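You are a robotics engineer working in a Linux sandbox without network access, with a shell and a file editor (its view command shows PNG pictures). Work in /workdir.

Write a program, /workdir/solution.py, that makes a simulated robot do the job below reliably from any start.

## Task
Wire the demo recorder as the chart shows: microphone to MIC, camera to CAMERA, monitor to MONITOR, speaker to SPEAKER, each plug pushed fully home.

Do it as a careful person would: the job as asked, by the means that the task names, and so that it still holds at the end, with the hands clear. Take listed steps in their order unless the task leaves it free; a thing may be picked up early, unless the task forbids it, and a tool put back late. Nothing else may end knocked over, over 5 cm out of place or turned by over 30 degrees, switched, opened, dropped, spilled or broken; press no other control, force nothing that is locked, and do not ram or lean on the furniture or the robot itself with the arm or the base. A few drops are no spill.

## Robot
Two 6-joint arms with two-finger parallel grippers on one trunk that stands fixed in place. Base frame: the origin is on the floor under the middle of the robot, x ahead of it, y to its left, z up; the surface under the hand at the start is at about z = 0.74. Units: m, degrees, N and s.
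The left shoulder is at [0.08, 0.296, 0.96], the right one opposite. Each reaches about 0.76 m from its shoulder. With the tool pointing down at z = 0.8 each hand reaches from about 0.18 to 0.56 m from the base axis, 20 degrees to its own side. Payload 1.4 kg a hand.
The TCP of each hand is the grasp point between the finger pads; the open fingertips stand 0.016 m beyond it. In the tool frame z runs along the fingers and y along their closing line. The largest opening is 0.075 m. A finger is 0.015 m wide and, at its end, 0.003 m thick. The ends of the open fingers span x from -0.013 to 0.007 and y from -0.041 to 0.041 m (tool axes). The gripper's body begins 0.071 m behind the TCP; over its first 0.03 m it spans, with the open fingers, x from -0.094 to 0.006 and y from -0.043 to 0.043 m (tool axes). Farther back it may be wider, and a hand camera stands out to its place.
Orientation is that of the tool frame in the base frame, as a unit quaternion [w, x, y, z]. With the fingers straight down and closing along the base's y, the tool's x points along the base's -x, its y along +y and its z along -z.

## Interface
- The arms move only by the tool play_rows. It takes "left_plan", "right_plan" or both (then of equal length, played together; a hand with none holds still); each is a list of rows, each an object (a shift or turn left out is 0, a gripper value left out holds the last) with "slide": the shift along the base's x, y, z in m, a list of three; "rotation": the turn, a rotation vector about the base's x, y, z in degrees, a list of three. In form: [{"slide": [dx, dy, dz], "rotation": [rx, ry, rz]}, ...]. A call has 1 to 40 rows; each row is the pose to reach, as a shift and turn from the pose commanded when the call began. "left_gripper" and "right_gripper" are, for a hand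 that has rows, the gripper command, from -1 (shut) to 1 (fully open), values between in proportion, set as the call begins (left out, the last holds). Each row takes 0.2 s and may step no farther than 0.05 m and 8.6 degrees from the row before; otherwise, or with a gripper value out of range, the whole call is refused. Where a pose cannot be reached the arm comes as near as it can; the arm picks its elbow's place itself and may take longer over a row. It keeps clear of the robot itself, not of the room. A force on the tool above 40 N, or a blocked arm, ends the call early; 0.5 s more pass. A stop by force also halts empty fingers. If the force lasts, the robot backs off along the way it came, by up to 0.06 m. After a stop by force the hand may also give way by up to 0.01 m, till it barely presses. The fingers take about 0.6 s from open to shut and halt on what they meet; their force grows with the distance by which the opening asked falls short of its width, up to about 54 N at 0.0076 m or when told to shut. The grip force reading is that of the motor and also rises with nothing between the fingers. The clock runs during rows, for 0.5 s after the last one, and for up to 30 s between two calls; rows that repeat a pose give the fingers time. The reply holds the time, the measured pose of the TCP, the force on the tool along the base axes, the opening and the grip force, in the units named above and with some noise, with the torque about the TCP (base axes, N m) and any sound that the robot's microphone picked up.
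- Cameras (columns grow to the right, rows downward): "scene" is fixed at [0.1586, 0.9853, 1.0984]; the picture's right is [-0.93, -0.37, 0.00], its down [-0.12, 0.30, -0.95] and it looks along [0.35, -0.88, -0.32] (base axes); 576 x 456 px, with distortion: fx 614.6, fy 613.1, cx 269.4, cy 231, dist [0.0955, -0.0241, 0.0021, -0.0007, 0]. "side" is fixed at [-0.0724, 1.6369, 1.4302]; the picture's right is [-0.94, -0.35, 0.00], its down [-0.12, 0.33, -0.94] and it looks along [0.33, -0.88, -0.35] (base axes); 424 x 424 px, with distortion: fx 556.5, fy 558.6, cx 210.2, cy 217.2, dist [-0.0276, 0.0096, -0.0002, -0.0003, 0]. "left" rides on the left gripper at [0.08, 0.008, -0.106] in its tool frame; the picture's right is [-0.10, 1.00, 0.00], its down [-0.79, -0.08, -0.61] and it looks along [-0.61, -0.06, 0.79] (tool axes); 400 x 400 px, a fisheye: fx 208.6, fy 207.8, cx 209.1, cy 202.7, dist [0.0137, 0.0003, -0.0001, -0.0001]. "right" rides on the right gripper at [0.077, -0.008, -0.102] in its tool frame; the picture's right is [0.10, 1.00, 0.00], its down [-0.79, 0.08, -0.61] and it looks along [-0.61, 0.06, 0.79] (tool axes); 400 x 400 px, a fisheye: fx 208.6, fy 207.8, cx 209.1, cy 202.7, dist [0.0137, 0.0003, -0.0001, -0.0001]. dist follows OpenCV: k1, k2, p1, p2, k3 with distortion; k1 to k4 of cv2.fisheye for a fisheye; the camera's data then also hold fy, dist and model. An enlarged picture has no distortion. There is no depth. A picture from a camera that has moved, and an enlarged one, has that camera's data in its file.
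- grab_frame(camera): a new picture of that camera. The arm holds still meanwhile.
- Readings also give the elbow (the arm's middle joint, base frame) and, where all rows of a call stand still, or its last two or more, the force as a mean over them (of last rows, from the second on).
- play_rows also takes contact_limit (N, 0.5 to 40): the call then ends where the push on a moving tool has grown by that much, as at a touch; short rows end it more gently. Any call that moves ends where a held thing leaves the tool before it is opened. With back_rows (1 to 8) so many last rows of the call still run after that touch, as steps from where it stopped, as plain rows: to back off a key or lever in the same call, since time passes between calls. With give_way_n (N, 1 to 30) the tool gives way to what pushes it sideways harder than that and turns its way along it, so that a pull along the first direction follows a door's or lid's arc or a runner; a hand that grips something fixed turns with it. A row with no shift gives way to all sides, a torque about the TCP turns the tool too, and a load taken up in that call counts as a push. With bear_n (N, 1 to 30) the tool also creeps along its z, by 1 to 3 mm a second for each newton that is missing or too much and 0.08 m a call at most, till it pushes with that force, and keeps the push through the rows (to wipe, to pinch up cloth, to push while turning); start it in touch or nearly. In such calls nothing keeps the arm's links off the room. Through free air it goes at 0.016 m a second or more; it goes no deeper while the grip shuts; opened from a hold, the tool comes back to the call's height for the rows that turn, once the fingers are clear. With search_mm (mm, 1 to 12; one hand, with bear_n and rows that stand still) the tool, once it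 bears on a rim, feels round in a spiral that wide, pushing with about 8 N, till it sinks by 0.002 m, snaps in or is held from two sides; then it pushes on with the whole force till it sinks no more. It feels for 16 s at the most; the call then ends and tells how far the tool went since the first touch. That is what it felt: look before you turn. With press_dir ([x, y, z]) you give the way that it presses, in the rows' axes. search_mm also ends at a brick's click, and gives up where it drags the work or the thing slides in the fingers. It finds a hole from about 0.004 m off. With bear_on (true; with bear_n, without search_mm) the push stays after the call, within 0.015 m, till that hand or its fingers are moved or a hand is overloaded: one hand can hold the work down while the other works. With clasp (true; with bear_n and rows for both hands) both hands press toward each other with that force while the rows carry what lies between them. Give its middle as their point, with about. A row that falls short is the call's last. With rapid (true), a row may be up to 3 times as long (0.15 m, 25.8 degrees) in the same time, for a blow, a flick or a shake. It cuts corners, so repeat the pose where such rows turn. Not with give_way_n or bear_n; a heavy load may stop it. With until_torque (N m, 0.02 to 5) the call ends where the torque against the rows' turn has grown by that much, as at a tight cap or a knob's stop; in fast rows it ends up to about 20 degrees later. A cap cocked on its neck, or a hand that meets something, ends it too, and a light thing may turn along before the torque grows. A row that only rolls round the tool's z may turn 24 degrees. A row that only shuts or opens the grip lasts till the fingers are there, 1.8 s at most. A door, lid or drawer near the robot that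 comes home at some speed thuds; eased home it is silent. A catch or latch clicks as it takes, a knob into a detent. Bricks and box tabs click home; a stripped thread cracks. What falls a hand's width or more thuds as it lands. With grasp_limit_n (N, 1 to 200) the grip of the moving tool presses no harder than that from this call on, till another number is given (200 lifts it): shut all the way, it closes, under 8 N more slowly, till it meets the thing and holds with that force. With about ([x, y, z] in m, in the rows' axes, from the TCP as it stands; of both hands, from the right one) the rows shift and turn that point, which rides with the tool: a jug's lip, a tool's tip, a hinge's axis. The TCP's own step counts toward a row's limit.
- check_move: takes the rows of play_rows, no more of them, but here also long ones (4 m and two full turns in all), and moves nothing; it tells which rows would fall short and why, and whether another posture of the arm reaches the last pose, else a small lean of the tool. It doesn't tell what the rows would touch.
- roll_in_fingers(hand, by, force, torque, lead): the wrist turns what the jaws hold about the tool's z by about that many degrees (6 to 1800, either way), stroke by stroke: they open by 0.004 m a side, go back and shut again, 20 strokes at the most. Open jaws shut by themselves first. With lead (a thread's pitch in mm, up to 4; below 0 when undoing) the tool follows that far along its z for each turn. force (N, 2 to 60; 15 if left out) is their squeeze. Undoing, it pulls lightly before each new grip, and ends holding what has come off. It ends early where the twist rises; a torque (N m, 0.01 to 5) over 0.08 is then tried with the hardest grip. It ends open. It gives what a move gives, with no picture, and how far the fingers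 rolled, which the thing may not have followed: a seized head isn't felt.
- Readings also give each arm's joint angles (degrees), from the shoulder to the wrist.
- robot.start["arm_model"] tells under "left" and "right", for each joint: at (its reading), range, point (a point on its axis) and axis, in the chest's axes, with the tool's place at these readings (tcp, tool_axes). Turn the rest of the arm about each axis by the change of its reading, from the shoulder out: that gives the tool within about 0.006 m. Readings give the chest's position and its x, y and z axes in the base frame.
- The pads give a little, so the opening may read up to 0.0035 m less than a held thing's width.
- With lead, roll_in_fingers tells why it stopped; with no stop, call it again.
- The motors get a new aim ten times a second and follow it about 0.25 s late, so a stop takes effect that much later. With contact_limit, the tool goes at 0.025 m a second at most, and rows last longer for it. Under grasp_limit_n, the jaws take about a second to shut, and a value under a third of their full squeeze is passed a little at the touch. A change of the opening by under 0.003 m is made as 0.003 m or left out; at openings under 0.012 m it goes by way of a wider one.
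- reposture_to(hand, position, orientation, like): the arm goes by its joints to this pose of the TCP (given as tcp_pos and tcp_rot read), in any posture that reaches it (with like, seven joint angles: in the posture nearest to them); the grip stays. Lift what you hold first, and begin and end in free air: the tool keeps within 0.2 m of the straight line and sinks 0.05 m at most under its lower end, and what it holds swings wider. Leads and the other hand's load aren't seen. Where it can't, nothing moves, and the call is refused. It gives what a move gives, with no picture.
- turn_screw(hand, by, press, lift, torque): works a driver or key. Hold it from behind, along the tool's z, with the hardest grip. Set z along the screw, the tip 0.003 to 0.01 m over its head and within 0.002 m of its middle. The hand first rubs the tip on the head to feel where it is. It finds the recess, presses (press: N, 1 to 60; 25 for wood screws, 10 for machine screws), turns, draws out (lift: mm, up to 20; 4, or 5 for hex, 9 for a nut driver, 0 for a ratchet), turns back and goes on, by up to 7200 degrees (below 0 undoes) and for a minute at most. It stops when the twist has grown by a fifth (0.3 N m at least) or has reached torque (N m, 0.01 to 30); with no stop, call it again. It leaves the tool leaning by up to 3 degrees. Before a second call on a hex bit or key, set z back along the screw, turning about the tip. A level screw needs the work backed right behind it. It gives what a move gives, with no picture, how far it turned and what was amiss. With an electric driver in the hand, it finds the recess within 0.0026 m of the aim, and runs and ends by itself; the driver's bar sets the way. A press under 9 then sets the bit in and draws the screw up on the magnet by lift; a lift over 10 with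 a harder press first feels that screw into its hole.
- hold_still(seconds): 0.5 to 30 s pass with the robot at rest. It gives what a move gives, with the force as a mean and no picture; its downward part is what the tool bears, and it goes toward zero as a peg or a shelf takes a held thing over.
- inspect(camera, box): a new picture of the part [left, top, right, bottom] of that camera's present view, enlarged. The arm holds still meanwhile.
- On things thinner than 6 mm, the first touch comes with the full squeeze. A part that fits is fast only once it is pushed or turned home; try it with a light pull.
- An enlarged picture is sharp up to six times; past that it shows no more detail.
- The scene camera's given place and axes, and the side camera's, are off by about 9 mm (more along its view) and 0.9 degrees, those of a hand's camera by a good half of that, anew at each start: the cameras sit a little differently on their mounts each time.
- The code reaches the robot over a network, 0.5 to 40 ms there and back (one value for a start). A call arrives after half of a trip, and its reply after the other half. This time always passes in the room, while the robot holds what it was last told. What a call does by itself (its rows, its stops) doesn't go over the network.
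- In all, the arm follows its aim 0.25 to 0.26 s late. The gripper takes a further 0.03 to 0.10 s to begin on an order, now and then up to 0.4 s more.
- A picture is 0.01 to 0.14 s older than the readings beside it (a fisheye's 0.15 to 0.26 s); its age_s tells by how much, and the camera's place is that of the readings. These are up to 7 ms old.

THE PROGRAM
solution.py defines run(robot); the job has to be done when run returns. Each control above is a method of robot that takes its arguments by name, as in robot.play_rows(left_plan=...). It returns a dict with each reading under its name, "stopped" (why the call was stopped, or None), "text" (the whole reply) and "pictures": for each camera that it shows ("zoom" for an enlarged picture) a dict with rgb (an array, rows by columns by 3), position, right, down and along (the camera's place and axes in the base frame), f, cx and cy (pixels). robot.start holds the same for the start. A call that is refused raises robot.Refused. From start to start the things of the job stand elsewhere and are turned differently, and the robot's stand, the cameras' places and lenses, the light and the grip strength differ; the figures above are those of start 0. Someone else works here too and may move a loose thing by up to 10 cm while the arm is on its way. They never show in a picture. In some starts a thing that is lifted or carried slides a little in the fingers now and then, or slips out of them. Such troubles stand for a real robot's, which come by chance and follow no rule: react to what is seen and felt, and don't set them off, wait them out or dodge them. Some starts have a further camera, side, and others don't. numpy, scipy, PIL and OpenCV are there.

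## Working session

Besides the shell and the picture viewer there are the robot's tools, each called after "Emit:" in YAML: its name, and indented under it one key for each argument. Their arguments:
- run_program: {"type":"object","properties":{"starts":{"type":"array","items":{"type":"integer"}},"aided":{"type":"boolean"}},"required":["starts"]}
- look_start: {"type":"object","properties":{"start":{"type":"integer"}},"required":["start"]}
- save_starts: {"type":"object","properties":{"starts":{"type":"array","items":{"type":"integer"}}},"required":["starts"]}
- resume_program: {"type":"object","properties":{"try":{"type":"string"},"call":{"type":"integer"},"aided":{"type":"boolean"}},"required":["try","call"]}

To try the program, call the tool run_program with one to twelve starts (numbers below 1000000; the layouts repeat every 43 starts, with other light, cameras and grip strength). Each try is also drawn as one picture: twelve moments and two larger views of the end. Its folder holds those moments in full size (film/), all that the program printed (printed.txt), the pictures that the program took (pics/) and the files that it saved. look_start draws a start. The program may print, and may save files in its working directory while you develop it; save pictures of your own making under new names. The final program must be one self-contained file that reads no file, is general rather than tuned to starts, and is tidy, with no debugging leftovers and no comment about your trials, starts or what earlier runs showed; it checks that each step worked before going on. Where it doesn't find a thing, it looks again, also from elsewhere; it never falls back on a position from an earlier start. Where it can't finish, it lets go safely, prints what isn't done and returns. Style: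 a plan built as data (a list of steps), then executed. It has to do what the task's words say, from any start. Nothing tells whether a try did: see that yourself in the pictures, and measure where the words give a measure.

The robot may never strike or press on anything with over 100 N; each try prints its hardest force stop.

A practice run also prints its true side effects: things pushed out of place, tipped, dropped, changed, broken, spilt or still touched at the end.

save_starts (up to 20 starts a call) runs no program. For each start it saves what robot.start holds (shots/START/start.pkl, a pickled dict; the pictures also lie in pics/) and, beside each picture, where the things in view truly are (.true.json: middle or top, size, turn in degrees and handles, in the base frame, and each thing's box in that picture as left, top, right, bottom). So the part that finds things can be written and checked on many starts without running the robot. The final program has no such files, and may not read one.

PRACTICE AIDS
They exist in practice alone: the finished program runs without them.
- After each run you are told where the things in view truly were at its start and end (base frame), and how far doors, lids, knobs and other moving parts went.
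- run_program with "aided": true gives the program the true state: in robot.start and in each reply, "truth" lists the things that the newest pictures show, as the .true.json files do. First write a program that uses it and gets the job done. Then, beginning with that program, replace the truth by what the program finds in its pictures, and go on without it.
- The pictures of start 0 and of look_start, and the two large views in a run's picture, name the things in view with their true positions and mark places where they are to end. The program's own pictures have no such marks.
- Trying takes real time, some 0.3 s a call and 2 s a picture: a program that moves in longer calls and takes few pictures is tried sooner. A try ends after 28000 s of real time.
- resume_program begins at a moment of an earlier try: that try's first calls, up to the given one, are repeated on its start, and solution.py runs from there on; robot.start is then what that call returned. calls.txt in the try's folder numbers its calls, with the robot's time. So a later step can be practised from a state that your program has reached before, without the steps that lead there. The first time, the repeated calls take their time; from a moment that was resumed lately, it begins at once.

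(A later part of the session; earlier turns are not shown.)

```bash
cd /workdir; cat src/c_arm.py
```

```text
# ---------------------------------------------------------------- an arm, its camera and its calibration

FULL_OPENING = 0.075
TILT = 32
# The grip frame sits where the fingertips hold a plug, x along the plug; the tool leans forward over it.
TOOL_IN_GRIP = pose(turn=(0, -TILT * DEG, 0)) @ pose(turn=np.diag([-1.0, 1, -1])) @ pose((0, 0, -0.012))
GRIP_IN_TOOL = inverse(TOOL_IN_GRIP)
FRICTION = np.array([0.37, 0.38, 0.36, 0.63, 0.63, 0.6]) * DEG
FRICTION_PER_LOAD = 0.1 * DEG
STIFFNESS = np.array([80, 80, 80, 10, 10, 10])
STAND_TOP = ((-0.3, 0.16), (-0.43, 0.43), (0, 0.857))
FINGERTIP, WRIST = np.array([0.005, 0.0015, 0.016]), np.array([-0.044, 0, -0.17])
# With less leeway than this the robot is asked whether it can take a posture.
SAFE_LEEWAY = 0.03
# Changes to a pose that can't be taken, least first: ahead, up, share of the turn to the arm's own heading, pitch.
CHANGES = sorted(itertools.product((0, 0.015, 0.03, 0.045, -0.03, -0.06), (0, 0.025, 0.05), (0, 0.2, 0.5, 1),
                                   (0, -8, -16, -28, 12, 24, 40, 56)),
                 key=lambda change: np.abs(change) @ (35, 45, 3, 0.06))

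# Calibration: stand (shift, turn), joint offsets, joint sag, camera mount (shift, turn), play (shift, turn).
STAND, OFFSETS, SAG, MOUNT, PLAY = (slice(k, k + 6) for k in range(0, 30, 6))
CALIBRATION_MEAN = np.r_[np.zeros(12), np.array([0, 0.04, 0.04, 0.6, 0.3, 0]) * DEG, np.zeros(12)]
CALIBRATION_SPREAD = np.r_[0.03, 0.03, 0.008, np.array([1.0, 1.2, 4]) * DEG,
                           np.array([0.1, 1.5, 1.5, 2.5, 2.5, 2.5]) * DEG,
                           np.array([0.01, 0.08, 0.08, 0.4, 0.7, 0.01]) * DEG,
                           0.005, 0.005, 0.01, np.full(3, 0.55 * DEG),
                           np.full(3, 0.0008), np.full(3, 0.25 * DEG)]
BENT_SPREAD = np.r_[np.full(3, 0.005), np.full(3, 1.5 * DEG)]


def grip_pose(x, y, z, heading, pitch=0, roll=0):
    """A pose of the grip frame; a positive pitch lifts its nose."""
    return pose((x, y, z), Rotation.from_euler("ZYX", (heading, -pitch, roll), degrees=True).as_matrix())


def as_plan(rows):
    return [{"slide": row[:3].tolist(), "rotation": (row[3:] / DEG).tolist()} for row in rows]


def hand_solids(opening, margin):
    """Convex solids, in the tool frame, that enclose the fingers and the gripper's body."""
    inner = opening / 2 - margin
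    sections = ((0.016 + margin, -0.0055, 0.0065, 0.003), (-0.023, -0.043, 0.007, 0.016),
                (-0.037, -0.062, 0.007, 0.022), (-0.048, -0.095, 0.007, 0.026), (-0.07, -0.095, 0.007, 0.03))
    rings = [corners((front - margin, back + margin), (inner, inner + thickness + 2 * margin), (z,))
             for z, front, back, thickness in sections]
    fingers = [np.vstack(pair) * (1, side, 1) for side in (1, -1) for pair in zip(rings, rings[1:])]
    slices = np.linspace(-0.06, 0.06, 5)
    return fingers + [corners((-0.094, 0.012 + margin), ys, (-0.2, -0.062 + margin)) for ys in zip(slices, slices[1:])]


@functools.lru_cache(None)
def hand_points(opening):
    """Points all over the hand, its wrist and its camera, in the tool frame."""
    solids = hand_solids(opening, 0.0)[:8] + [corners((-0.094, 0.006), (-0.045, 0.045), (-0.1, -0.062)),
                                              corners((-0.08, -0.008), (-0.036, 0.036), (-0.24, -0.1)),
                                              corners((0.065, 0.1), (-0.025, 0.025), (-0.125, -0.09))]
    shares = np.linspace(0, 1, 5)[:, None, None, None]
    points = [(solid[:, None] * shares + solid * (1 - shares)).reshape(-1, 3) for solid in solids]
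    points = np.vstack(points)
    return points[np.unique(np.round(points / 0.008), axis=0, return_index=True)[1]]


def find_fingertip(view, tool, opening, side):
    """Pixel of one fingertip in an enlarged picture that shows it against the bench, or None."""
    tip = apply(tool, (FINGERTIP + (0, opening / 2, 0)) * (1, side, 1))
    outward = unit(view.project(tip + 0.01 * tool[:3, 2]) - view.project(tip))
    image = cv2.GaussianBlur(view.rgb, (0, 0), 1.2)
    reach = np.dstack(np.meshgrid(*map(np.arange, view.size))) @ outward
    bench = np.median(image[reach > np.percentile(reach, 70), 0])
    dark = cv2.morphologyEx(np.uint8(image[..., 0] < 0.62 * bench), cv2.MORPH_OPEN, np.ones((3, 3)))
    count, labels = cv2.connectedComponents(dark)
    sizes = np.bincount(labels[reach < np.percentile(reach, 25)], minlength=count)[1:]
    if not sizes.size or not 0.03 < (labels == 1 + sizes.argmax()).mean() < 0.6:
        return None
    finger = labels == 1 + sizes.argmax()
    millimetre = view.focal[0] * 0.001 / view.local(tip)[2]
    end = reach[finger].max()
    nose = np.argwhere(finger & (reach > end - 1.5 * millimetre))[:, ::-1]
    if nose.min() < 3 or nose.max() > view.size[0] - 4 or np.ptp(nose[:, 0]) > 7 * millimetre:
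        return None
    middle = nose.mean(0)
    return middle + outward * (end - middle @ outward)


class Arm:
    """One arm: where it truly is in the row frame, how to get it somewhere, and what its camera sees."""

    def __init__(self, robot, readings, name, obstacles):
        self.robot, self.readings, self.name, self.obstacles = robot, readings, name, obstacles
        self.side = 1 if name == "left" else -1
        self.chain = Chain(readings["arm_model"][name],
                           pose(readings["chest position"], np.array(readings["chest axes"]).T))
        self.assume(np.eye(4))
        self.camera = inverse(self.tool_read) @ View(readings["pictures"][name]).read
        self.aim, self.lead, self.sag = self.joints, np.zeros(6), np.zeros(6)
        self.heard_snap, self.carried = False, None

    # -- readings

    def reading(self, what):
        return np.array(self.readings[f"{self.name}_{what}"], float)

    @property
    def opening(self):
        return float(self.reading("width"))

    @property
    def holding(self):
        return self.opening > 0.003 and self.reading("finger_force") > 20

    @property
    def tool_read(self):
        return pose(self.reading("tcp_pos"), Rotation.from_quat(np.roll(self.reading("tcp_rot"), -1)).as_matrix())

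    @property
    def joints(self):
        return self.chain.solve(self.tool_read, self.reading("joint angles")[self.chain.used] * DEG)[0]

    @property
    def grip(self):
        """True pose of the grip frame."""
        return self.model(self.joints)(self.state) @ GRIP_IN_TOOL

    # -- calibration

    def assume(self, row):
        """Begins the calibration anew, from a guess of the row frame's pose in the base frame."""
        self.row, self.state, self.covariance = row, CALIBRATION_MEAN.copy(), np.diag(CALIBRATION_SPREAD ** 2)

    def model(self, joints):
        """The true pose of the tool at these joint readings, as a function of the calibration."""
        load, shoulder = self.chain.load(joints), pose(self.chain.points[0])
        before, after = inverse(self.row) @ shoulder, inverse(shoulder)

        def tool(state):
            bent = self.chain.forward(joints + state[OFFSETS] + state[SAG] * load)[0]
            return before @ pose(*state[STAND].reshape(2, 3)) @ after @ bent @ pose(*state[PLAY].reshape(2, 3))
        return tool

    def mount(self, state):
        """Pose of the camera in the tool frame."""
        return self.camera @ pose(*state[MOUNT].reshape(2, 3))

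    def camera_model(self, view):
        joints = self.chain.solve(view.read @ inverse(self.camera), self.joints)[0]
        tool = self.model(joints)
        return lambda state: tool(state) @ self.mount(state)

    def forget_play(self, before):
        """After a move the play in the joints has settled anew, the more so the longer the move was."""
        step = gap(self.tool_read, before)
        keep = np.ones(len(self.state))
        keep[PLAY] = 0.93 * np.exp(-np.linalg.norm(step[:3]) / 0.15 - np.linalg.norm(step[3:]) / 0.7)
        self.state = self.state * keep
        self.covariance = self.covariance * np.outer(keep, keep) + np.diag((1 - keep ** 2) * CALIBRATION_SPREAD ** 2)

    def register(self, view, search=0.005, least=4, bent=False):
        """Refines the calibration on the lettering in a picture; True if enough of that was seen.

        An arm that pushes, or is stretched far, may be `bent` well beyond its usual play.
        """
        camera, state, prior = self.camera_model(view), self.state.copy(), self.covariance.copy()
        prior[PLAY, PLAY] += bent * np.diag(BENT_SPREAD ** 2)
        view.frame = camera(state)
        hidden = self.hidden(view, 0.0)
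        if search > 0.008:
            state[:3] -= self.row[:3, :3] @ common_shift(view, search, hidden)[1]
        for radius in (0.012, 0.007, 0.004) if search > 0.008 else (search,):
            view.frame = camera(state)
            found = sight_marks(view, radius, hidden)
            if len(found) < least:
                break
            state, covariance = fit(lambda trial: sighting_errors(camera(trial), found).ravel(),
                                    self.state, prior, state)
        agreed = (np.linalg.norm(sighting_errors(camera(state), found), axis=1) < 3).sum() if found else 0
        good = agreed >= max(least, 0.6 * len(found))
        if good:
            self.state, self.covariance = state, covariance
        view.frame = camera(self.state)
        return good

    def locate(self, search=0.005):
        """Takes a picture to make sure of where the hand is; True if the lettering told that."""
        view = self.look()
        return self.register(view, search) or self.register(view, 0.03, 9, bent=True)

    def grip_under_load(self, search):
        """Pose of the grip while it pushes and the arm bends, from a picture; None if too little is seen."""
        saved = self.state, self.covariance
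        grip = self.grip if self.register(self.look(), search, bent=True) else None
        self.state, self.covariance = saved
        return grip

    def calibrate_fingertips(self):
        """Refines the camera's mount on the two open fingertips; True if both were seen where they can be."""
        found = []
        for side in (1, -1):
            tip = (FINGERTIP + (0, self.opening / 2, 0)) * (1, side, 1)
            view = self.zoom(apply(self.grip @ TOOL_IN_GRIP, tip), 0.024)
            pixel = find_fingertip(view, view.frame @ inverse(self.mount(self.state)), self.opening, side)
            if pixel is None:
                return False
            found.append(Sighting(tip, unit(np.r_[(pixel - view.centre) / view.focal, 1]), 0.002))
        state, covariance = fit(lambda trial: sighting_errors(self.mount(trial), found).ravel(),
                                self.state, self.covariance, outlier=100)
        change = (state - self.state)[MOUNT]
        if change @ np.linalg.solve(self.covariance[MOUNT, MOUNT], change) > 30:
            return False
        self.state, self.covariance = state, covariance
        return True

    # -- pictures

    def placed(self, picture):
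        view = View(picture)
        view.frame = self.camera_model(view)(self.state)
        return view

    def look(self):
        return self.placed(self.robot.grab_frame(camera=self.name)["pictures"][self.name])

    def zoom(self, point, radius):
        """An enlarged picture of a ball about a point."""
        lens = View(self.readings["pictures"][self.name])
        lens.frame = self.grip @ TOOL_IN_GRIP @ self.mount(self.state)
        half = np.clip(lens.focal[0] * radius / np.linalg.norm(lens.local(point)), 24, 120)
        x, y = np.clip(lens.project(point), half + 1, lens.size - half - 1)
        box = [int(round(edge)) for edge in (x - half, y - half, x + half, y + half)]
        return self.placed(self.robot.inspect(camera=self.name, box=box)["pictures"]["zoom"])

    def hidden(self, view, margin):
        """Mask of the pixels that the hand itself covers in its own picture."""
        tool = view.frame @ inverse(self.mount(self.state))
        return view.cover(apply(tool, solid) for solid in hand_solids(self.opening, margin))

    # -- motion

    def joints_for(self, grip, joints):
        """Joint readings, near to these, at which the grip truly has this pose, and by how much (m) they miss it."""
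        for _ in range(2):
            error = inverse(self.model(joints)(self.state) @ inverse(self.chain.forward(joints)[0]))
            joints, miss = self.chain.solve(error @ grip @ TOOL_IN_GRIP, joints)
        return joints, miss

    def command(self, call, **arguments):
        before = self.tool_read
        reply = call(**arguments)
        self.readings.update({key: value for key, value in reply.items() if key != "pictures"})
        self.forget_play(before)
        return reply

    def play(self, rows, opening=None, **options):
        if opening is not None:
            options[f"{self.name}_gripper"] = float(np.clip(2 * opening / FULL_OPENING - 1, -1, 1))
        return self.command(self.robot.play_rows, **{f"{self.name}_plan": as_plan(rows)}, **options)

    def sagged(self, joints):
        return np.clip(joints + self.sag, *(self.chain.limits + (1.2 * DEG, -1.2 * DEG)).T)

    def follow(self, targets, rest=2, **options):
        """Sends the motors through these aims (joint angles), with what the arm sags added."""
        aims = [self.chain.forward(self.aim)[0]]
        for target in targets:
            before, self.aim = self.aim, self.sagged(target)
            step = gap(self.chain.forward(self.aim)[0], aims[-1])
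            parts = int(max(np.linalg.norm(step[:3]) / 0.042, np.linalg.norm(step[3:]) / (7.8 * DEG))) + 1
            aims += [self.chain.forward(aim)[0] for aim in np.linspace(before, self.aim, parts + 1)[1:]]
        aims += aims[-1:] * rest
        while len(aims) > 1:
            count = next((k for k in range(2, len(aims)) if k > 40
                          or np.linalg.norm(gap(aims[k], aims[0])[3:]) > 150 * DEG), len(aims))
            reply = self.play([gap(goal, aims[0]) for goal in aims[1:count]], **options)
            self.heard_snap |= "snap" in reply["text"]
            if reply["stopped"] or "out of reach" in reply["text"]:
                self.aim, self.lead, self.sag = self.joints, np.zeros(6), np.zeros(6)
                raise Trouble(f"the {self.name} arm was stopped: {reply['stopped'] or 'out of reach'}")
            aims = aims[count - 1:]

    def led(self, path):
        """Aims for a list of joint readings: each joint is led by its friction in the way that it moves."""
        anchor, aims = self.joints, []
        friction = FRICTION + FRICTION_PER_LOAD * np.abs(self.chain.load(path[-1]))
        for joints in path:
            moving = np.abs(joints - anchor) > 0.08 * DEG
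            self.lead = np.where(moving, np.sign(joints - anchor) * friction, self.lead)
            anchor = np.where(moving, joints, anchor)
            aims.append(anchor + self.lead)
        return aims

    def drive(self, path, touching=False, **options):
        """Follows a list of joint readings; where it ends in free air, it notes how much the arm sags there."""
        self.follow(self.led(path), **options)
        if touching:
            return
        lag = path[-1] - self.joints
        if np.abs(lag).max() > 6 * DEG:
            self.relax()
            raise Trouble(f"the {self.name} arm was held up")
        self.sag = self.sag + 0.85 * np.clip(lag, -2 * DEG, 2 * DEG)

    def confirms(self, path):
        """Whether the robot, asked without moving, would get through this list of joint readings."""
        now, (aims, self.lead) = self.chain.forward(self.aim)[0], (self.led(path), self.lead)
        rows = [gap(self.chain.forward(self.sagged(aim))[0], now) for aim in aims[::-1 - len(aims) // 40][::-1]]
        for before, row in zip(rows, rows[1:]):
            if row[3:] @ before[3:] < -4:
                row[3:] -= 360 * DEG * unit(row[3:])
        try:
            return "short" not in self.robot.check_move(**{f"{self.name}_plan": as_plan(rows)})["text"]
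        except self.robot.Refused:
            return False

    def strain(self, point, force):
        """How far the aim has to lie beyond the joints for this force (row frame) at a point of the hand."""
        _, points, axes = self.chain.forward(self.joints)
        to_read = self.tool_read @ GRIP_IN_TOOL @ inverse(self.grip)
        return np.cross(axes, apply(to_read, point) - points) @ to_read[:3, :3] @ force / STIFFNESS

    def relax(self):
        self.follow([self.joints])
        self.lead = np.zeros(6)

    def azimuth(self, point):
        """The heading from the shoulder to a point."""
        aside = np.asarray(point)[:2] - apply(inverse(self.row), self.chain.points[0])[:2]
        return np.arctan2(aside[1], aside[0]) / DEG

    def numbers(self, grip):
        """The arguments of grip_pose for a pose, with the heading that lies within the wrist's half turn."""
        heading, dip, roll = Rotation.from_matrix(grip[:3, :3]).as_euler("ZYX", degrees=True)
        ahead = self.azimuth(grip[:3, 3])
        return np.r_[grip[:3, 3], ahead + wrap(heading - ahead), -dip, roll]

    def clearance(self, grip, opening):
        """Distance from the hand, and from the motor that stands out of the wrist, to the devices and their plugs."""
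        tool = grip @ TOOL_IN_GRIP
        wrist = apply(tool, WRIST)
        motor = wrist + 0.065 * unit(np.cross(tool[:3, 2], level(0, 0, 0, self.azimuth(wrist))[:3, 1]))
        return min(distance_to(self.obstacles, apply(tool, hand_points(round(opening, 3)))),
                   distance_to(self.obstacles, motor[None]) - 0.034)

    def leeway(self, joints, opening):
        """How far (m) a posture keeps from the robot's own body, as read and in truth, and from the joints' ends.

        A plug has to pass beside the stand at any height, since its lead hangs down from it.
        """
        tool, true = (self.chain.forward(joints + offsets)[0] for offsets in (0, self.state[OFFSETS]))
        hand, camera = hand_points(round(opening, 3)), apply(self.camera, [(0, 0, -0.02)])
        *aside, up = apply(tool, camera[0]) - self.chain.points[0]
        return min(*(distance_to([STAND_TOP], apply(frame, points)) - radius + slack
                     for points, radius in ((hand[hand[:, 0] < 0.05], 0), (camera, 0.016))
                     for frame, slack in ((tool, 0), (true, 0.005))),
                   1 if self.carried is None else distance_to([STAND_TOP], apply(true, self.carried) * (1, 1, 0)) - 0.01,
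                   np.hypot(*aside) - np.interp(up, (-0.03, 0.01), (0.065, 0.08)),
                   np.linalg.norm((tool[:3, 3] - self.chain.points[0])[:2]) - 0.115,
                   0.3 * (np.minimum(joints - self.chain.limits[:, 0], self.chain.limits[:, 1] - joints).min() - DEG),
                   0.1 * (joints[2] - 20 * DEG))

    def posture(self, grip):
        """Joint readings for a pose, or None."""
        joints, miss = self.joints_for(grip, self.chain.facing(apply(self.row, grip[:3, 3])))
        return joints if miss < 0.0005 else None

    def room(self, grip, opening):
        """The leeway of the posture for a pose; far below zero if there is none."""
        joints = self.posture(grip)
        return -1 if joints is None else self.leeway(joints, opening)

    def suits(self, grip, opening, clear=0.008, spare=0.005):
        """Whether the arm can take a pose, so clear of the devices and with so much leeway."""
        room = self.room(grip, opening) if self.clearance(grip, opening) > clear else -1
        if not spare < room < SAFE_LEEWAY:
            return room > spare
        joints, inward = self.posture(grip), -level(0, 0, 0, self.azimuth(grip[:3, 3]))[:3, 0]
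        closer = self.joints_for(pose(spare * (inward - (0, 0, 1))) @ grip, joints)[0]
        unfolded = [np.r_[each[0], 10 * DEG, 90 * DEG, each[3:]] for each in (self.joints, joints)]
        return self.confirms([*np.linspace(*unfolded, 6), (unfolded[1] + joints) / 2, joints, closer])

    def nearest(self, x, y, z, heading, pitch, opening=FULL_OPENING, clear=0.008):
        """The pose that suits the arm with the least change from the one wished for."""
        turn = wrap(self.azimuth((x, y)) - heading)
        for ahead, up, share, lean in CHANGES:
            grip = grip_pose(x + ahead, y, z + up, heading + share * turn, pitch + lean)
            if self.suits(grip, opening, clear):
                return grip
        raise Trouble(f"the {self.name} arm can't get there")

    def route(self, goals, stride=0.024, margin=0.012, spare=-0.004):
        """Joint readings along straight lines through these poses, eased at the end; None if the way is not free."""
        stops, path, opening, leeways = [self.numbers(self.grip)], [self.joints], self.opening, []
        margin = min(margin, *(self.clearance(grip, opening) - 0.002 for grip in (self.grip, goals[-1])))
        spare = min(spare, self.leeway(path[0], opening) - 0.002, max(self.room(goals[-1], opening) - 0.002, -0.004))
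        for goal in map(self.numbers, goals):
            length = max(np.linalg.norm((goal - stops[-1])[:3]), 0.27 * DEG * np.linalg.norm((goal - stops[-1])[3:]))
            stops += list(np.linspace(stops[-1], goal, int(length / stride) + 2)[1:])
        if length > 0.008:
            stops[-1:] = [stops[-2] + share * (stops[-1] - stops[-2]) for share in (0.6, 0.9, 1)]
        for grip in (grip_pose(*stop) for stop in stops[1:]):
            joints, miss = self.joints_for(grip, path[-1])
            leeways.append(self.leeway(joints, opening))
            if miss > 0.0005 or self.clearance(grip, opening) < margin or leeways[-1] < spare:
                return None
            path.append(joints)
        return path[1:] if min(leeways) > SAFE_LEEWAY or self.confirms(path[1:]) else None

    def go(self, *goals, stride=0.024, touching=False):
        path = self.route(goals, stride)
        if path is None:
            raise Trouble("the way is not free")
        self.drive(path, touching)

    def ways(self, goal):
        """Lists of poses that lead to a pose by way of the free air over the bench, the plainest first."""
        start, end = self.numbers(self.grip), self.numbers(goal)
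        middle, heights = (start + end) / 2, (0.075, 0.11, 0.16, 0.21)
        detours = [[]] + [[np.r_[x, stop[1:4], pitch, 0] for stop in stops] for x, pitch, stops in (
            (-0.13, -20, [middle]), (-0.08, -10, [middle]), (-0.13, -20, [start, end]), (-0.06, -30, [middle]))]
        for height, vias in itertools.product(heights, detours):
            stops = [np.r_[stop[:2], max(stop[2], height), stop[3:]] for stop in (start, *vias, end)]
            yield [grip_pose(*stop) for stop in stops[int(start[2] >= height):]] + [goal] * int(end[2] < height)
        count = 3 + int(np.linalg.norm((end - start)[:3]) / 0.04 + abs(end - start)[3] / 40)
        for height in heights:
            with suppress(Trouble):
                yield [self.nearest(x, y, max(z, height), heading, pitch, self.opening, 0.014)
                       for x, y, z, heading, pitch, _ in np.linspace(start, end, count)] + [goal]

    def travel(self, goal, opening=None):
        """Goes to a pose by a free way, with the fingers no wider apart than they are to be there."""
        self.narrow(opening or FULL_OPENING)
        ways = itertools.tee(self.ways(goal), 3)
        paths = (self.route(goals, spare=spare) for spare, each in zip((0.014, 0.005, -0.003), ways) for goals in each)
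        path = next(filter(None, paths), None)
        if path is None:
            raise Trouble("no way leads there")
        self.drive(path)
        if opening and opening > self.opening + 0.003:
            self.set_opening(opening)

    def narrow(self, opening):
        if self.opening > opening + 0.003:
            self.set_opening(opening)

    def set_opening(self, opening, **options):
        self.carried = None
        self.play([np.zeros(6)] * 4, opening, **options)
```

```bash
cd /workdir; cat src/a_geometry.py src/z_run.py; cat dev/_opt.py; cat dev/t_seq.py; cat dev/t_dbg.py
```

```text
"""Wires the demo recorder: four leads, eight plugs, each pushed home by the nearer arm.

All planning is done in the row frame: its origin lies on the bench under the middle of the recorder's
panel, x points into the devices, y to the left and z up. Lengths are in metres, headings in degrees.
Each arm learns where it truly is in that frame from the lettering on the panels.
"""
import functools
import itertools
from collections import Counter, namedtuple
from contextlib import suppress

import cv2
import numpy as np
from PIL import Image, ImageDraw, ImageFont
from scipy.spatial.transform import Rotation

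BENCH_HEIGHT = 0.74
SOCKET_HEIGHT = 0.04
BENCH_EDGE, BENCH_SIDE = -0.205, 0.6
# Boxes round the devices: their cases, the microphone, camera, monitor and speaker on them, and the chart behind.
FIXTURES = [((0, 0.125), (-0.298, 0.293), (0, 0.069)), ((0.068, 0.12), (0.238, 0.272), (0, 0.26)),
            ((0.052, 0.145), (0.14, 0.192), (0, 0.18)), ((0.055, 0.125), (-0.295, -0.115), (0, 0.15)),
            ((0.15, 0.35), (-0.25, 0.25), (0, 0.28))]
DEG = np.pi / 180


class Trouble(Exception):
    """A step did not work out."""


class Cramped(Trouble):
    """A cable lies where the fingers have to go."""


class Missed(Trouble):
    """The plug is still well held, but has not found its socket."""


# ---------------------------------------------------------------- geometry

def pose(position=(0, 0, 0), turn=(0, 0, 0)):
    """Rigid transform from a position and a rotation vector or matrix."""
    result = np.eye(4)
    turn = np.asarray(turn, float)
    result[:3, :3] = turn if turn.ndim == 2 else cv2.Rodrigues(turn)[0]
    result[:3, 3] = position
    return result


def inverse(frame):
    return pose(-frame[:3, 3] @ frame[:3, :3], frame[:3, :3].T)


def apply(frame, points):
    return np.asarray(points) @ frame[:3, :3].T + frame[:3, 3]


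def gap(goal, now):
    """Shift and rotation vector that lead from one pose to another, in their common axes."""
    return np.r_[goal[:3, 3] - now[:3, 3], Rotation.from_matrix(goal[:3, :3] @ now[:3, :3].T).as_rotvec()]


def level(x, y, z, heading):
    return pose((x, y, z), (0, 0, heading * DEG))


def heading_of(frame):
    return np.arctan2(frame[1, 0], frame[0, 0]) / DEG


def wrap(degrees):
    return (degrees + 180) % 360 - 180


def unit(vectors):
    return vectors / np.linalg.norm(vectors, axis=-1, keepdims=True)


def corners(xs, ys, zs):
    return np.array([(x, y, z) for x in xs for y in ys for z in zs], float)


def distance_to(boxes, points):
    """Least distance from the points to the boxes, below zero inside one."""
    boxes = np.asarray(boxes)
    outside = np.maximum(boxes[..., 0] - points[:, None], points[:, None] - boxes[..., 1])
    return (np.linalg.norm(np.maximum(outside, 0), axis=2) + np.minimum(outside.max(2), 0)).min()


def fit(residual, prior, covariance, start=None, outlier=3.0, rounds=8):
    """Robust Gauss-Newton fit of whitened residuals under a Gaussian prior: estimate and its covariance."""
    root = np.linalg.cholesky(covariance)
    now = np.zeros(len(prior)) if start is None else np.linalg.solve(root, start - prior)
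    for turn in range(rounds):
        error = residual(prior + root @ now)
        slope = np.array([residual(prior + root @ now + 1e-3 * column) - error for column in root.T]).T / 1e-3
        weight = 1 / (1 + (error / max(outlier, 2.5 * np.median(np.abs(error)))) ** 2)
        normal = slope.T @ (weight[:, None] * slope) + np.eye(len(prior))
        step = np.linalg.solve(normal, slope.T @ (weight * error) + now)
        now -= step
        if step @ normal @ step < 0.02:
            break
    return prior + root @ now, root @ np.linalg.inv(normal) @ root.T


class View:
    """A picture with its lens; `read` is the camera's pose as reported, `frame` the best known one."""

    def __init__(self, picture):
        self.rgb = np.asarray(picture["rgb"], np.float32)
        left, _, right = np.linalg.svd(np.array([picture["right"], picture["down"], picture["along"]], float).T)
        self.read = self.frame = pose(picture["position"], left @ right)
        self.focal = np.array([picture["f"], picture.get("fy", picture["f"])])
        self.centre = np.array([picture["cx"], picture["cy"]]) - 0.5
        self.size = np.array(self.rgb.shape[1::-1])
        self.model = picture.get("model")
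        self.dist = picture.get("dist")

    def local(self, points):
        return (np.asarray(points) - self.frame[:3, 3]) @ self.frame[:3, :3]

    def pixels(self, local):
        k = self.dist
        if self.model == "fisheye":
            radius = np.hypot(local[..., 0], local[..., 1]) + 1e-12
            angle = np.arctan2(radius, local[..., 2])
            bent = angle * np.polyval([k[3], k[2], k[1], k[0], 1], np.minimum(angle, 1.6) ** 2)
            flat = local[..., :2] * (bent / radius)[..., None]
        else:
            flat = local[..., :2] / np.maximum(local[..., 2:], 1e-4)
            if self.model:
                flat = flat * np.polyval([k[4], k[1], k[0], 1], np.minimum((flat ** 2).sum(-1), 1))[..., None]
        return flat * self.focal + self.centre

    def project(self, points):
        return self.pixels(self.local(points))

    def sees(self, points, margin=3):
        pixels = self.project(points)
        inside = ((pixels > margin) & (pixels < self.size - 1 - margin)).all(-1)
        if self.model == "fisheye":
            inside &= np.linalg.norm(pixels - self.size / 2, axis=-1) < 0.52 * self.size[0]
        return inside

    def sample(self, points, image=None):
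        pixels = np.float32(self.project(points))
        return cv2.remap(self.rgb if image is None else image, pixels[..., 0], pixels[..., 1], cv2.INTER_LINEAR)

    def cover(self, solids):
        """Mask of the pixels that these convex solids (arrays of corner points) cover."""
        mask = np.zeros(self.rgb.shape[:2], np.uint8)
        for solid in solids:
            local = self.local(solid)
            if self.model != "fisheye":
                local = local[local[:, 2] > 0.005]
            if len(local) > 2:
                outline = cv2.convexHull(np.int32(np.clip(self.pixels(local), -3000, 3000) * 8))
                cv2.fillConvexPoly(mask, outline, 1, shift=3)
        return mask > 0


class Chain:
    """Kinematics of one arm as its motors see it; joint angles in radians."""

    def __init__(self, model, chest):
        self.used = [k for k, axis in enumerate(model["axis"]) if np.any(axis)]
        self.rest = np.array(model["at"])[self.used] * DEG
        self.limits = np.array(model["range"])[self.used] * DEG
        self.points = apply(chest, model["point"])[self.used]
        self.axes = unit(np.array(model["axis"])[self.used]) @ chest[:3, :3].T
        left, _, right = np.linalg.svd(np.array(model["tool_axes"]).T)
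        self.tool = chest @ pose(model["tcp"], left @ right)

    def forward(self, joints):
        """Pose of the tool, and a point on each joint's axis with its direction."""
        frame, points, axes = np.eye(4), [], []
        for point, axis, angle in zip(self.points, self.axes, joints - self.rest):
            points.append(frame[:3, :3] @ point + frame[:3, 3])
            axes.append(frame[:3, :3] @ axis)
            turn = cv2.Rodrigues(axis * angle)[0]
            frame = frame @ pose(point - turn @ point, turn)
        return frame @ self.tool, np.array(points), np.array(axes)

    def facing(self, point):
        """A plain posture that is turned toward a point."""
        (x, y), (x0, y0) = point[:2] - self.points[0, :2], self.tool[:2, 3] - self.points[0, :2]
        turn = np.arctan2(x0 * y - y0 * x, x0 * x + y0 * y)
        return np.r_[self.rest[0] + turn * self.axes[0, 2], self.rest[1:5], 0]

    def solve(self, goal, joints):
        """Joint angles nearest to the goal, and by how much (m) they miss it."""
        for _ in range(40):
            tool, points, axes = self.forward(joints)
            error = gap(goal, tool) * [1, 1, 1, 0.2, 0.2, 0.2]
            if np.linalg.norm(error) < 2e-5:
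                break
            slope = np.vstack([np.cross(axes, tool[:3, 3] - points).T, 0.2 * axes.T])
            step = np.linalg.solve(slope.T @ slope + (2e-5 + error @ error) * np.eye(6), slope.T @ error)
            moved = np.clip(joints + step / max(1, np.abs(step).max() / 0.4), *self.limits.T)
            if np.abs(moved - joints).max() < 2e-5:
                break
            joints = moved
        return joints, np.linalg.norm(error)

    def load(self, joints):
        """Rough torque of gravity on each joint."""
        tool, points, axes = self.forward(joints)
        masses = ((1, points[1:3].mean(0), 1.2), (2, points[2:4].mean(0), 1.0), (3, points[4], 0.4),
                  (4, points[5], 0.35), (5, apply(tool, (-0.035, 0, -0.1)), 0.7))
        torque = np.zeros(6)
        for last, place, mass in masses:
            torque[:last + 1] += 9.81 * mass * np.cross(place - points, axes)[:last + 1, 2]
        return torque


def run(robot):
    job = Wiring(robot)
    try:
        plan = job.choose_plan()
    except Trouble as trouble:
        print(f"Not done: no plug is in, because {trouble}")
        return
    left, troubles = list(plan), {}
    for step in plan + plan:
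        if step in left:
            try:
                job.carry_out(step)
                left.remove(step)
            except Trouble as trouble:
                troubles[step] = trouble
    for name in job.ready:
        job.park(job.arms[name])
    for step in left:
        if isinstance(step, Connect):
            print(f"Not done: {step.lead.colour} plug in {step.socket}: {troubles[step]}")
GIVE_UP=5
# kinematic dry run of the left-handed plan with perception stubbed
from t_g import *
import os, lib, replay, glob, time
def put(arm,joints):
    T=arm.chain.forward(joints)[0]; r=arm.readings
    r[arm.name+'_tcp_pos']=T[:3,3]; r[arm.name+'_tcp_rot']=np.roll(Rotation.from_matrix(T[:3,:3]).as_quat(),1)
    q=np.zeros(7); q[arm.chain.used]=joints/DEG; r[arm.name+'_joint angles']=q
def S(T): 
    h,d,r=Rotation.from_matrix(T[:3,:3]).as_euler('ZYX',degrees=True); return '(%d %d %d|%d %d %d)'%(*np.round(T[:3,3]*1000),round(h),round(-d),round(r))
def why(arm,goals,stride=0.016):
    stops=[arm.numbers(arm.grip)]; q=arm.joints; o=[]
    for goal in map(arm.numbers,goals):
        length=max(np.linalg.norm((goal-stops[-1])[:3]),0.27*DEG*np.linalg.norm((goal-stops[-1])[3:]))
        stops+=list(np.linspace(stops[-1],goal,int(length/stride)+2)[1:])
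    for st in stops[1:]:
        g=grip_pose(*st); q,miss=arm.joints_for(g,q); c,l=arm.clearance(g,arm.opening),arm.leeway(q,arm.opening)
        if miss>0.0005 or c<0.012 or l<0: o.append('%s miss %.1f clear %.0f lee %.0f %s'%(S(g),miss*1e3,c*1e3,l*1e3,(q/DEG).round()))
    return 'WHY '+' / '.join(o[:4])
def dry(args):
    s,seed,verbose=args; out=[]
    def say(*a):
        if verbose: out.append(' '.join(map(str,a)))
    j=turned(s); rng=np.random.default_rng(seed); W={'plug':None,'lead':None}
    snaps=sorted(glob.glob('/workdir/runs/03[36]_start*/snap_speaker.pkl'))
    if seed:
        d=pickle.load(open(snaps[seed%len(snaps)],'rb'))
        for n,a in j.arms.items():
            a.state=d['arms'][n]['state'].copy(); a.state[STAND]=np.r_[rng.normal(0,0.005,3),np.array([0,0,rng.normal(0,1)])*DEG]
            # keep the mean of the tilt out, so that the row stays level with the stand
    def drive(arm,path,touching=False,opening=None,**k):
        if arm.carried is not None and len(path)>12: say('    path',*[S(arm.model(q)(arm.state)@GRIP_IN_TOOL) for q in path[::max(1,len(path)//7)]],'lee %.0f'%(1e3*min(arm.leeway(q,arm.opening) for q in path)))
        put(arm,path[-1])
        if opening is not None: arm.readings[arm.name+'_width']=opening
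    Arm.drive=drive
    Arm.locate=lambda *a,**k:True
    Arm.zoom=lambda *a,**k:None; Arm.look=lambda *a,**k:None; Arm.hidden=lambda *a,**k:None; Arm.register=lambda *a,**k:True
    Arm.calibrate_fingertips=lambda a:(say('  tips',S(a.grip)),True)[1]
    Arm.relax=lambda a:None
    Arm.confirms=lambda a,p:True
    def so(arm,o,**k): arm.carried=None; arm.readings[arm.name+'_width']=o or W['lead'].body[0]-0.0014
    Arm.set_opening=so
    lib.fit_lying=lambda v,l,p,*a,**k:(p,1.0)
    lib.fit_plug=lambda v,l,p,*a,**k:(p,1.0)
    if not hasattr(Arm,'_go'): Arm._go=Arm.go
    def go(arm,*g,**k):
        if len(g)>4: say('  go',*map(S,g))
        try: return Arm._go(arm,*g,**k)
        except Trouble: out.append(why(arm,g)); raise
    Arm.go=go
    if not hasattr(Arm,'_tr'): Arm._tr=Arm.travel
    def travel(arm,g,*a,**k):
        try: return Arm._tr(arm,g,*a,**k)
        except Trouble: out.append('noway %s>%s %s'%(S(arm.grip),S(g),(arm.joints/DEG).round())); raise
    Arm.travel=travel
    P=plugs(s); loose={l:P[l][0] for l in P}
    def find_plug(arm,lead,side,first,usual):
        W['lead']=lead; p=loose[lead]
        for place in (j.last_seen.get(lead,usual),p[:2,3]): j.look_down(arm,*place,0.1)
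        say('  look',S(arm.grip),'at',S(p)); return p
    j.find_plug=find_plug
    def take(arm,lead,plug,grip):
        say('  take',S(grip),'room %.0f'%(1000*arm.room(grip,j.span(lead)))); Wiring.take(j,arm,lead,plug,grip); W['flip']=180*(plug[:2,0]@grip[:2,0]<0)
    j.take=take
    def lay_down(arm,lead):
        g=arm.grip; loose[lead]=resting(lead,*g[:2,3],heading_of(g)+W['flip']); say('  lay',S(g)); Wiring.lay_down(j,arm,lead)
    j.lay_down=lay_down
    def insert(arm,step,hold,held):
        j.carry(arm,step,hold); f=arm.grip; W['v']=1; tip=held@tip_of(step.lead,hold.roll); c=socket_pose(step.socket)[:3,3]; o=[]
        for up in (0.01,0):
            for dist in (0.026,0.016,0.006): j.stand_off(arm,tip,c+(-dist,0,up)); o.append('%d'%round(np.arcsin((arm.grip@tip)[2,0])/DEG))
        r=arm.room(pose(c-0.003*AHEAD)@inverse(tip),arm.opening)
        say('  front',S(f),tuple(hold),*o,'room %.1f'%(r*1000))
        if r<0.004: out.append('TIGHT %s %.1f'%(step.socket,r*1000))
        if hold.pitch<-17 : out.append('%s:%d'%(step.socket,hold.pitch))
        W['depth']=step.lead.pin_length-hold.short; j.lodged.add(step)
        put(arm,arm.joints_for(pose(c+W['depth']*AHEAD)@inverse(tip),arm.joints)[0])
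        y=c[1]+(-0.25 if step.first else 0); loose[step.lead]=resting(step.lead,-0.085 if y>-0.1 else -0.12,y,-95)
    j.insert=insert
    def seen(arm,step):
        if Wiring.seen_in_socket(j,arm,step) is None: out.append('UNSEEN')
        say('  check',S(arm.grip)); return socket_pose(step.socket)@pose((W['depth']-step.lead.pin_length-BODY_END,0,0))
    j.seen_in_socket=seen; j.feel=lambda arm,tip:arm.grip@tip
    def press(arm,step,hold,tip,seen_):
        say('  again',tuple(hold),'room %.1f'%(1000*arm.room(arm.grip,j.span(step.lead)))); W['depth']=step.lead.pin_length-hold.short
    j.press_home=press
    def recover(arm,step): raise RuntimeError(sys.exc_info()[1])
    j.recover=recover
    def park(arm): Wiring.park(j,arm); say('  park',arm.name,S(arm.grip)) if abs(arm.tool_read[1,3])>0.38 else out.append('NOPARK')
    j.park=park
    plan=j.choose_plan()
    for step in [p for p in plan if not os.environ.get('ONLY') or os.environ['ONLY']==type(p).__name__]:
        nm=getattr(step,'socket','fetch '+step.lead.colour); say(nm); t=time.process_time()
        try: j.carry_out(step)
        except (RuntimeError,Trouble) as e:
            import traceback; c=e.__context__ or e
            out.append('FAIL %s %s %s'%(nm,e,'/'.join(f.name for f in traceback.extract_tb(c.__traceback__)[1:])))
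            if isinstance(step,Fetch): loose[step.lead]=resting(step.lead,*LANES[step.hand].line[:2],90)
            else: j.plugged.add(step.lead); loose[step.lead]=resting(step.lead,-0.1,socket_pose(step.socket)[1,3]-0.25,-95)
            arm=j.arms[step.hand]; put(arm,arm.joints_for(arm.nearest(-0.12,-0.1,0.15,0,-20),arm.chain.facing(apply(ROW,(-0.12,-0.1,0.15))))[0])
        say('  cpu %.0f'%(time.process_time()-t))
    for a in j.arms.values(): j.park(a)
    return '%d/%d '%(s,seed)+('\n' if verbose else '; ').join(out)
if __name__=='__main__':
    if len(sys.argv)>2: print(dry((int(sys.argv[1]),int(sys.argv[2]),True)))
    else:
        [print(dry((s,k,False)),flush=True) for k in range(*eval(sys.argv[1])) for s in (10,15,39)]
from t_seq import *
import t_seq
def lay_out(self,arm,lead,places,heading):
    heading+=180*self.from_behind; offset = grip_pose(0.04 if self.from_behind else -0.04, 0, 0, 0, -24)
    print('start',S(arm.grip),(arm.joints/DEG).round(),arm.leeway(arm.joints,0.014), apply(arm.grip@TOOL_IN_GRIP,arm.carried).round(3))
    for place in places[:3]:
        ahead=arm.azimuth(place); print('place',np.round(place,3),ahead)
        for lean,share in ((0,1),(0,.5),(0,0),(12,1),(24,1),(24,.5),(36,1)):
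            g=grip_pose(*place, ahead, lean) @ level(0, 0, 0, share * wrap(heading - ahead))@offset
            print('  ',lean,share,S(g),'clear %.0f room %.0f'%(1e3*arm.clearance(g,0.0147),1e3*arm.room(g,0.0147)),why(arm,[g])[:200])
    sys.exit()
Wiring.lay_out=lay_out
dry((39,0,True))
```

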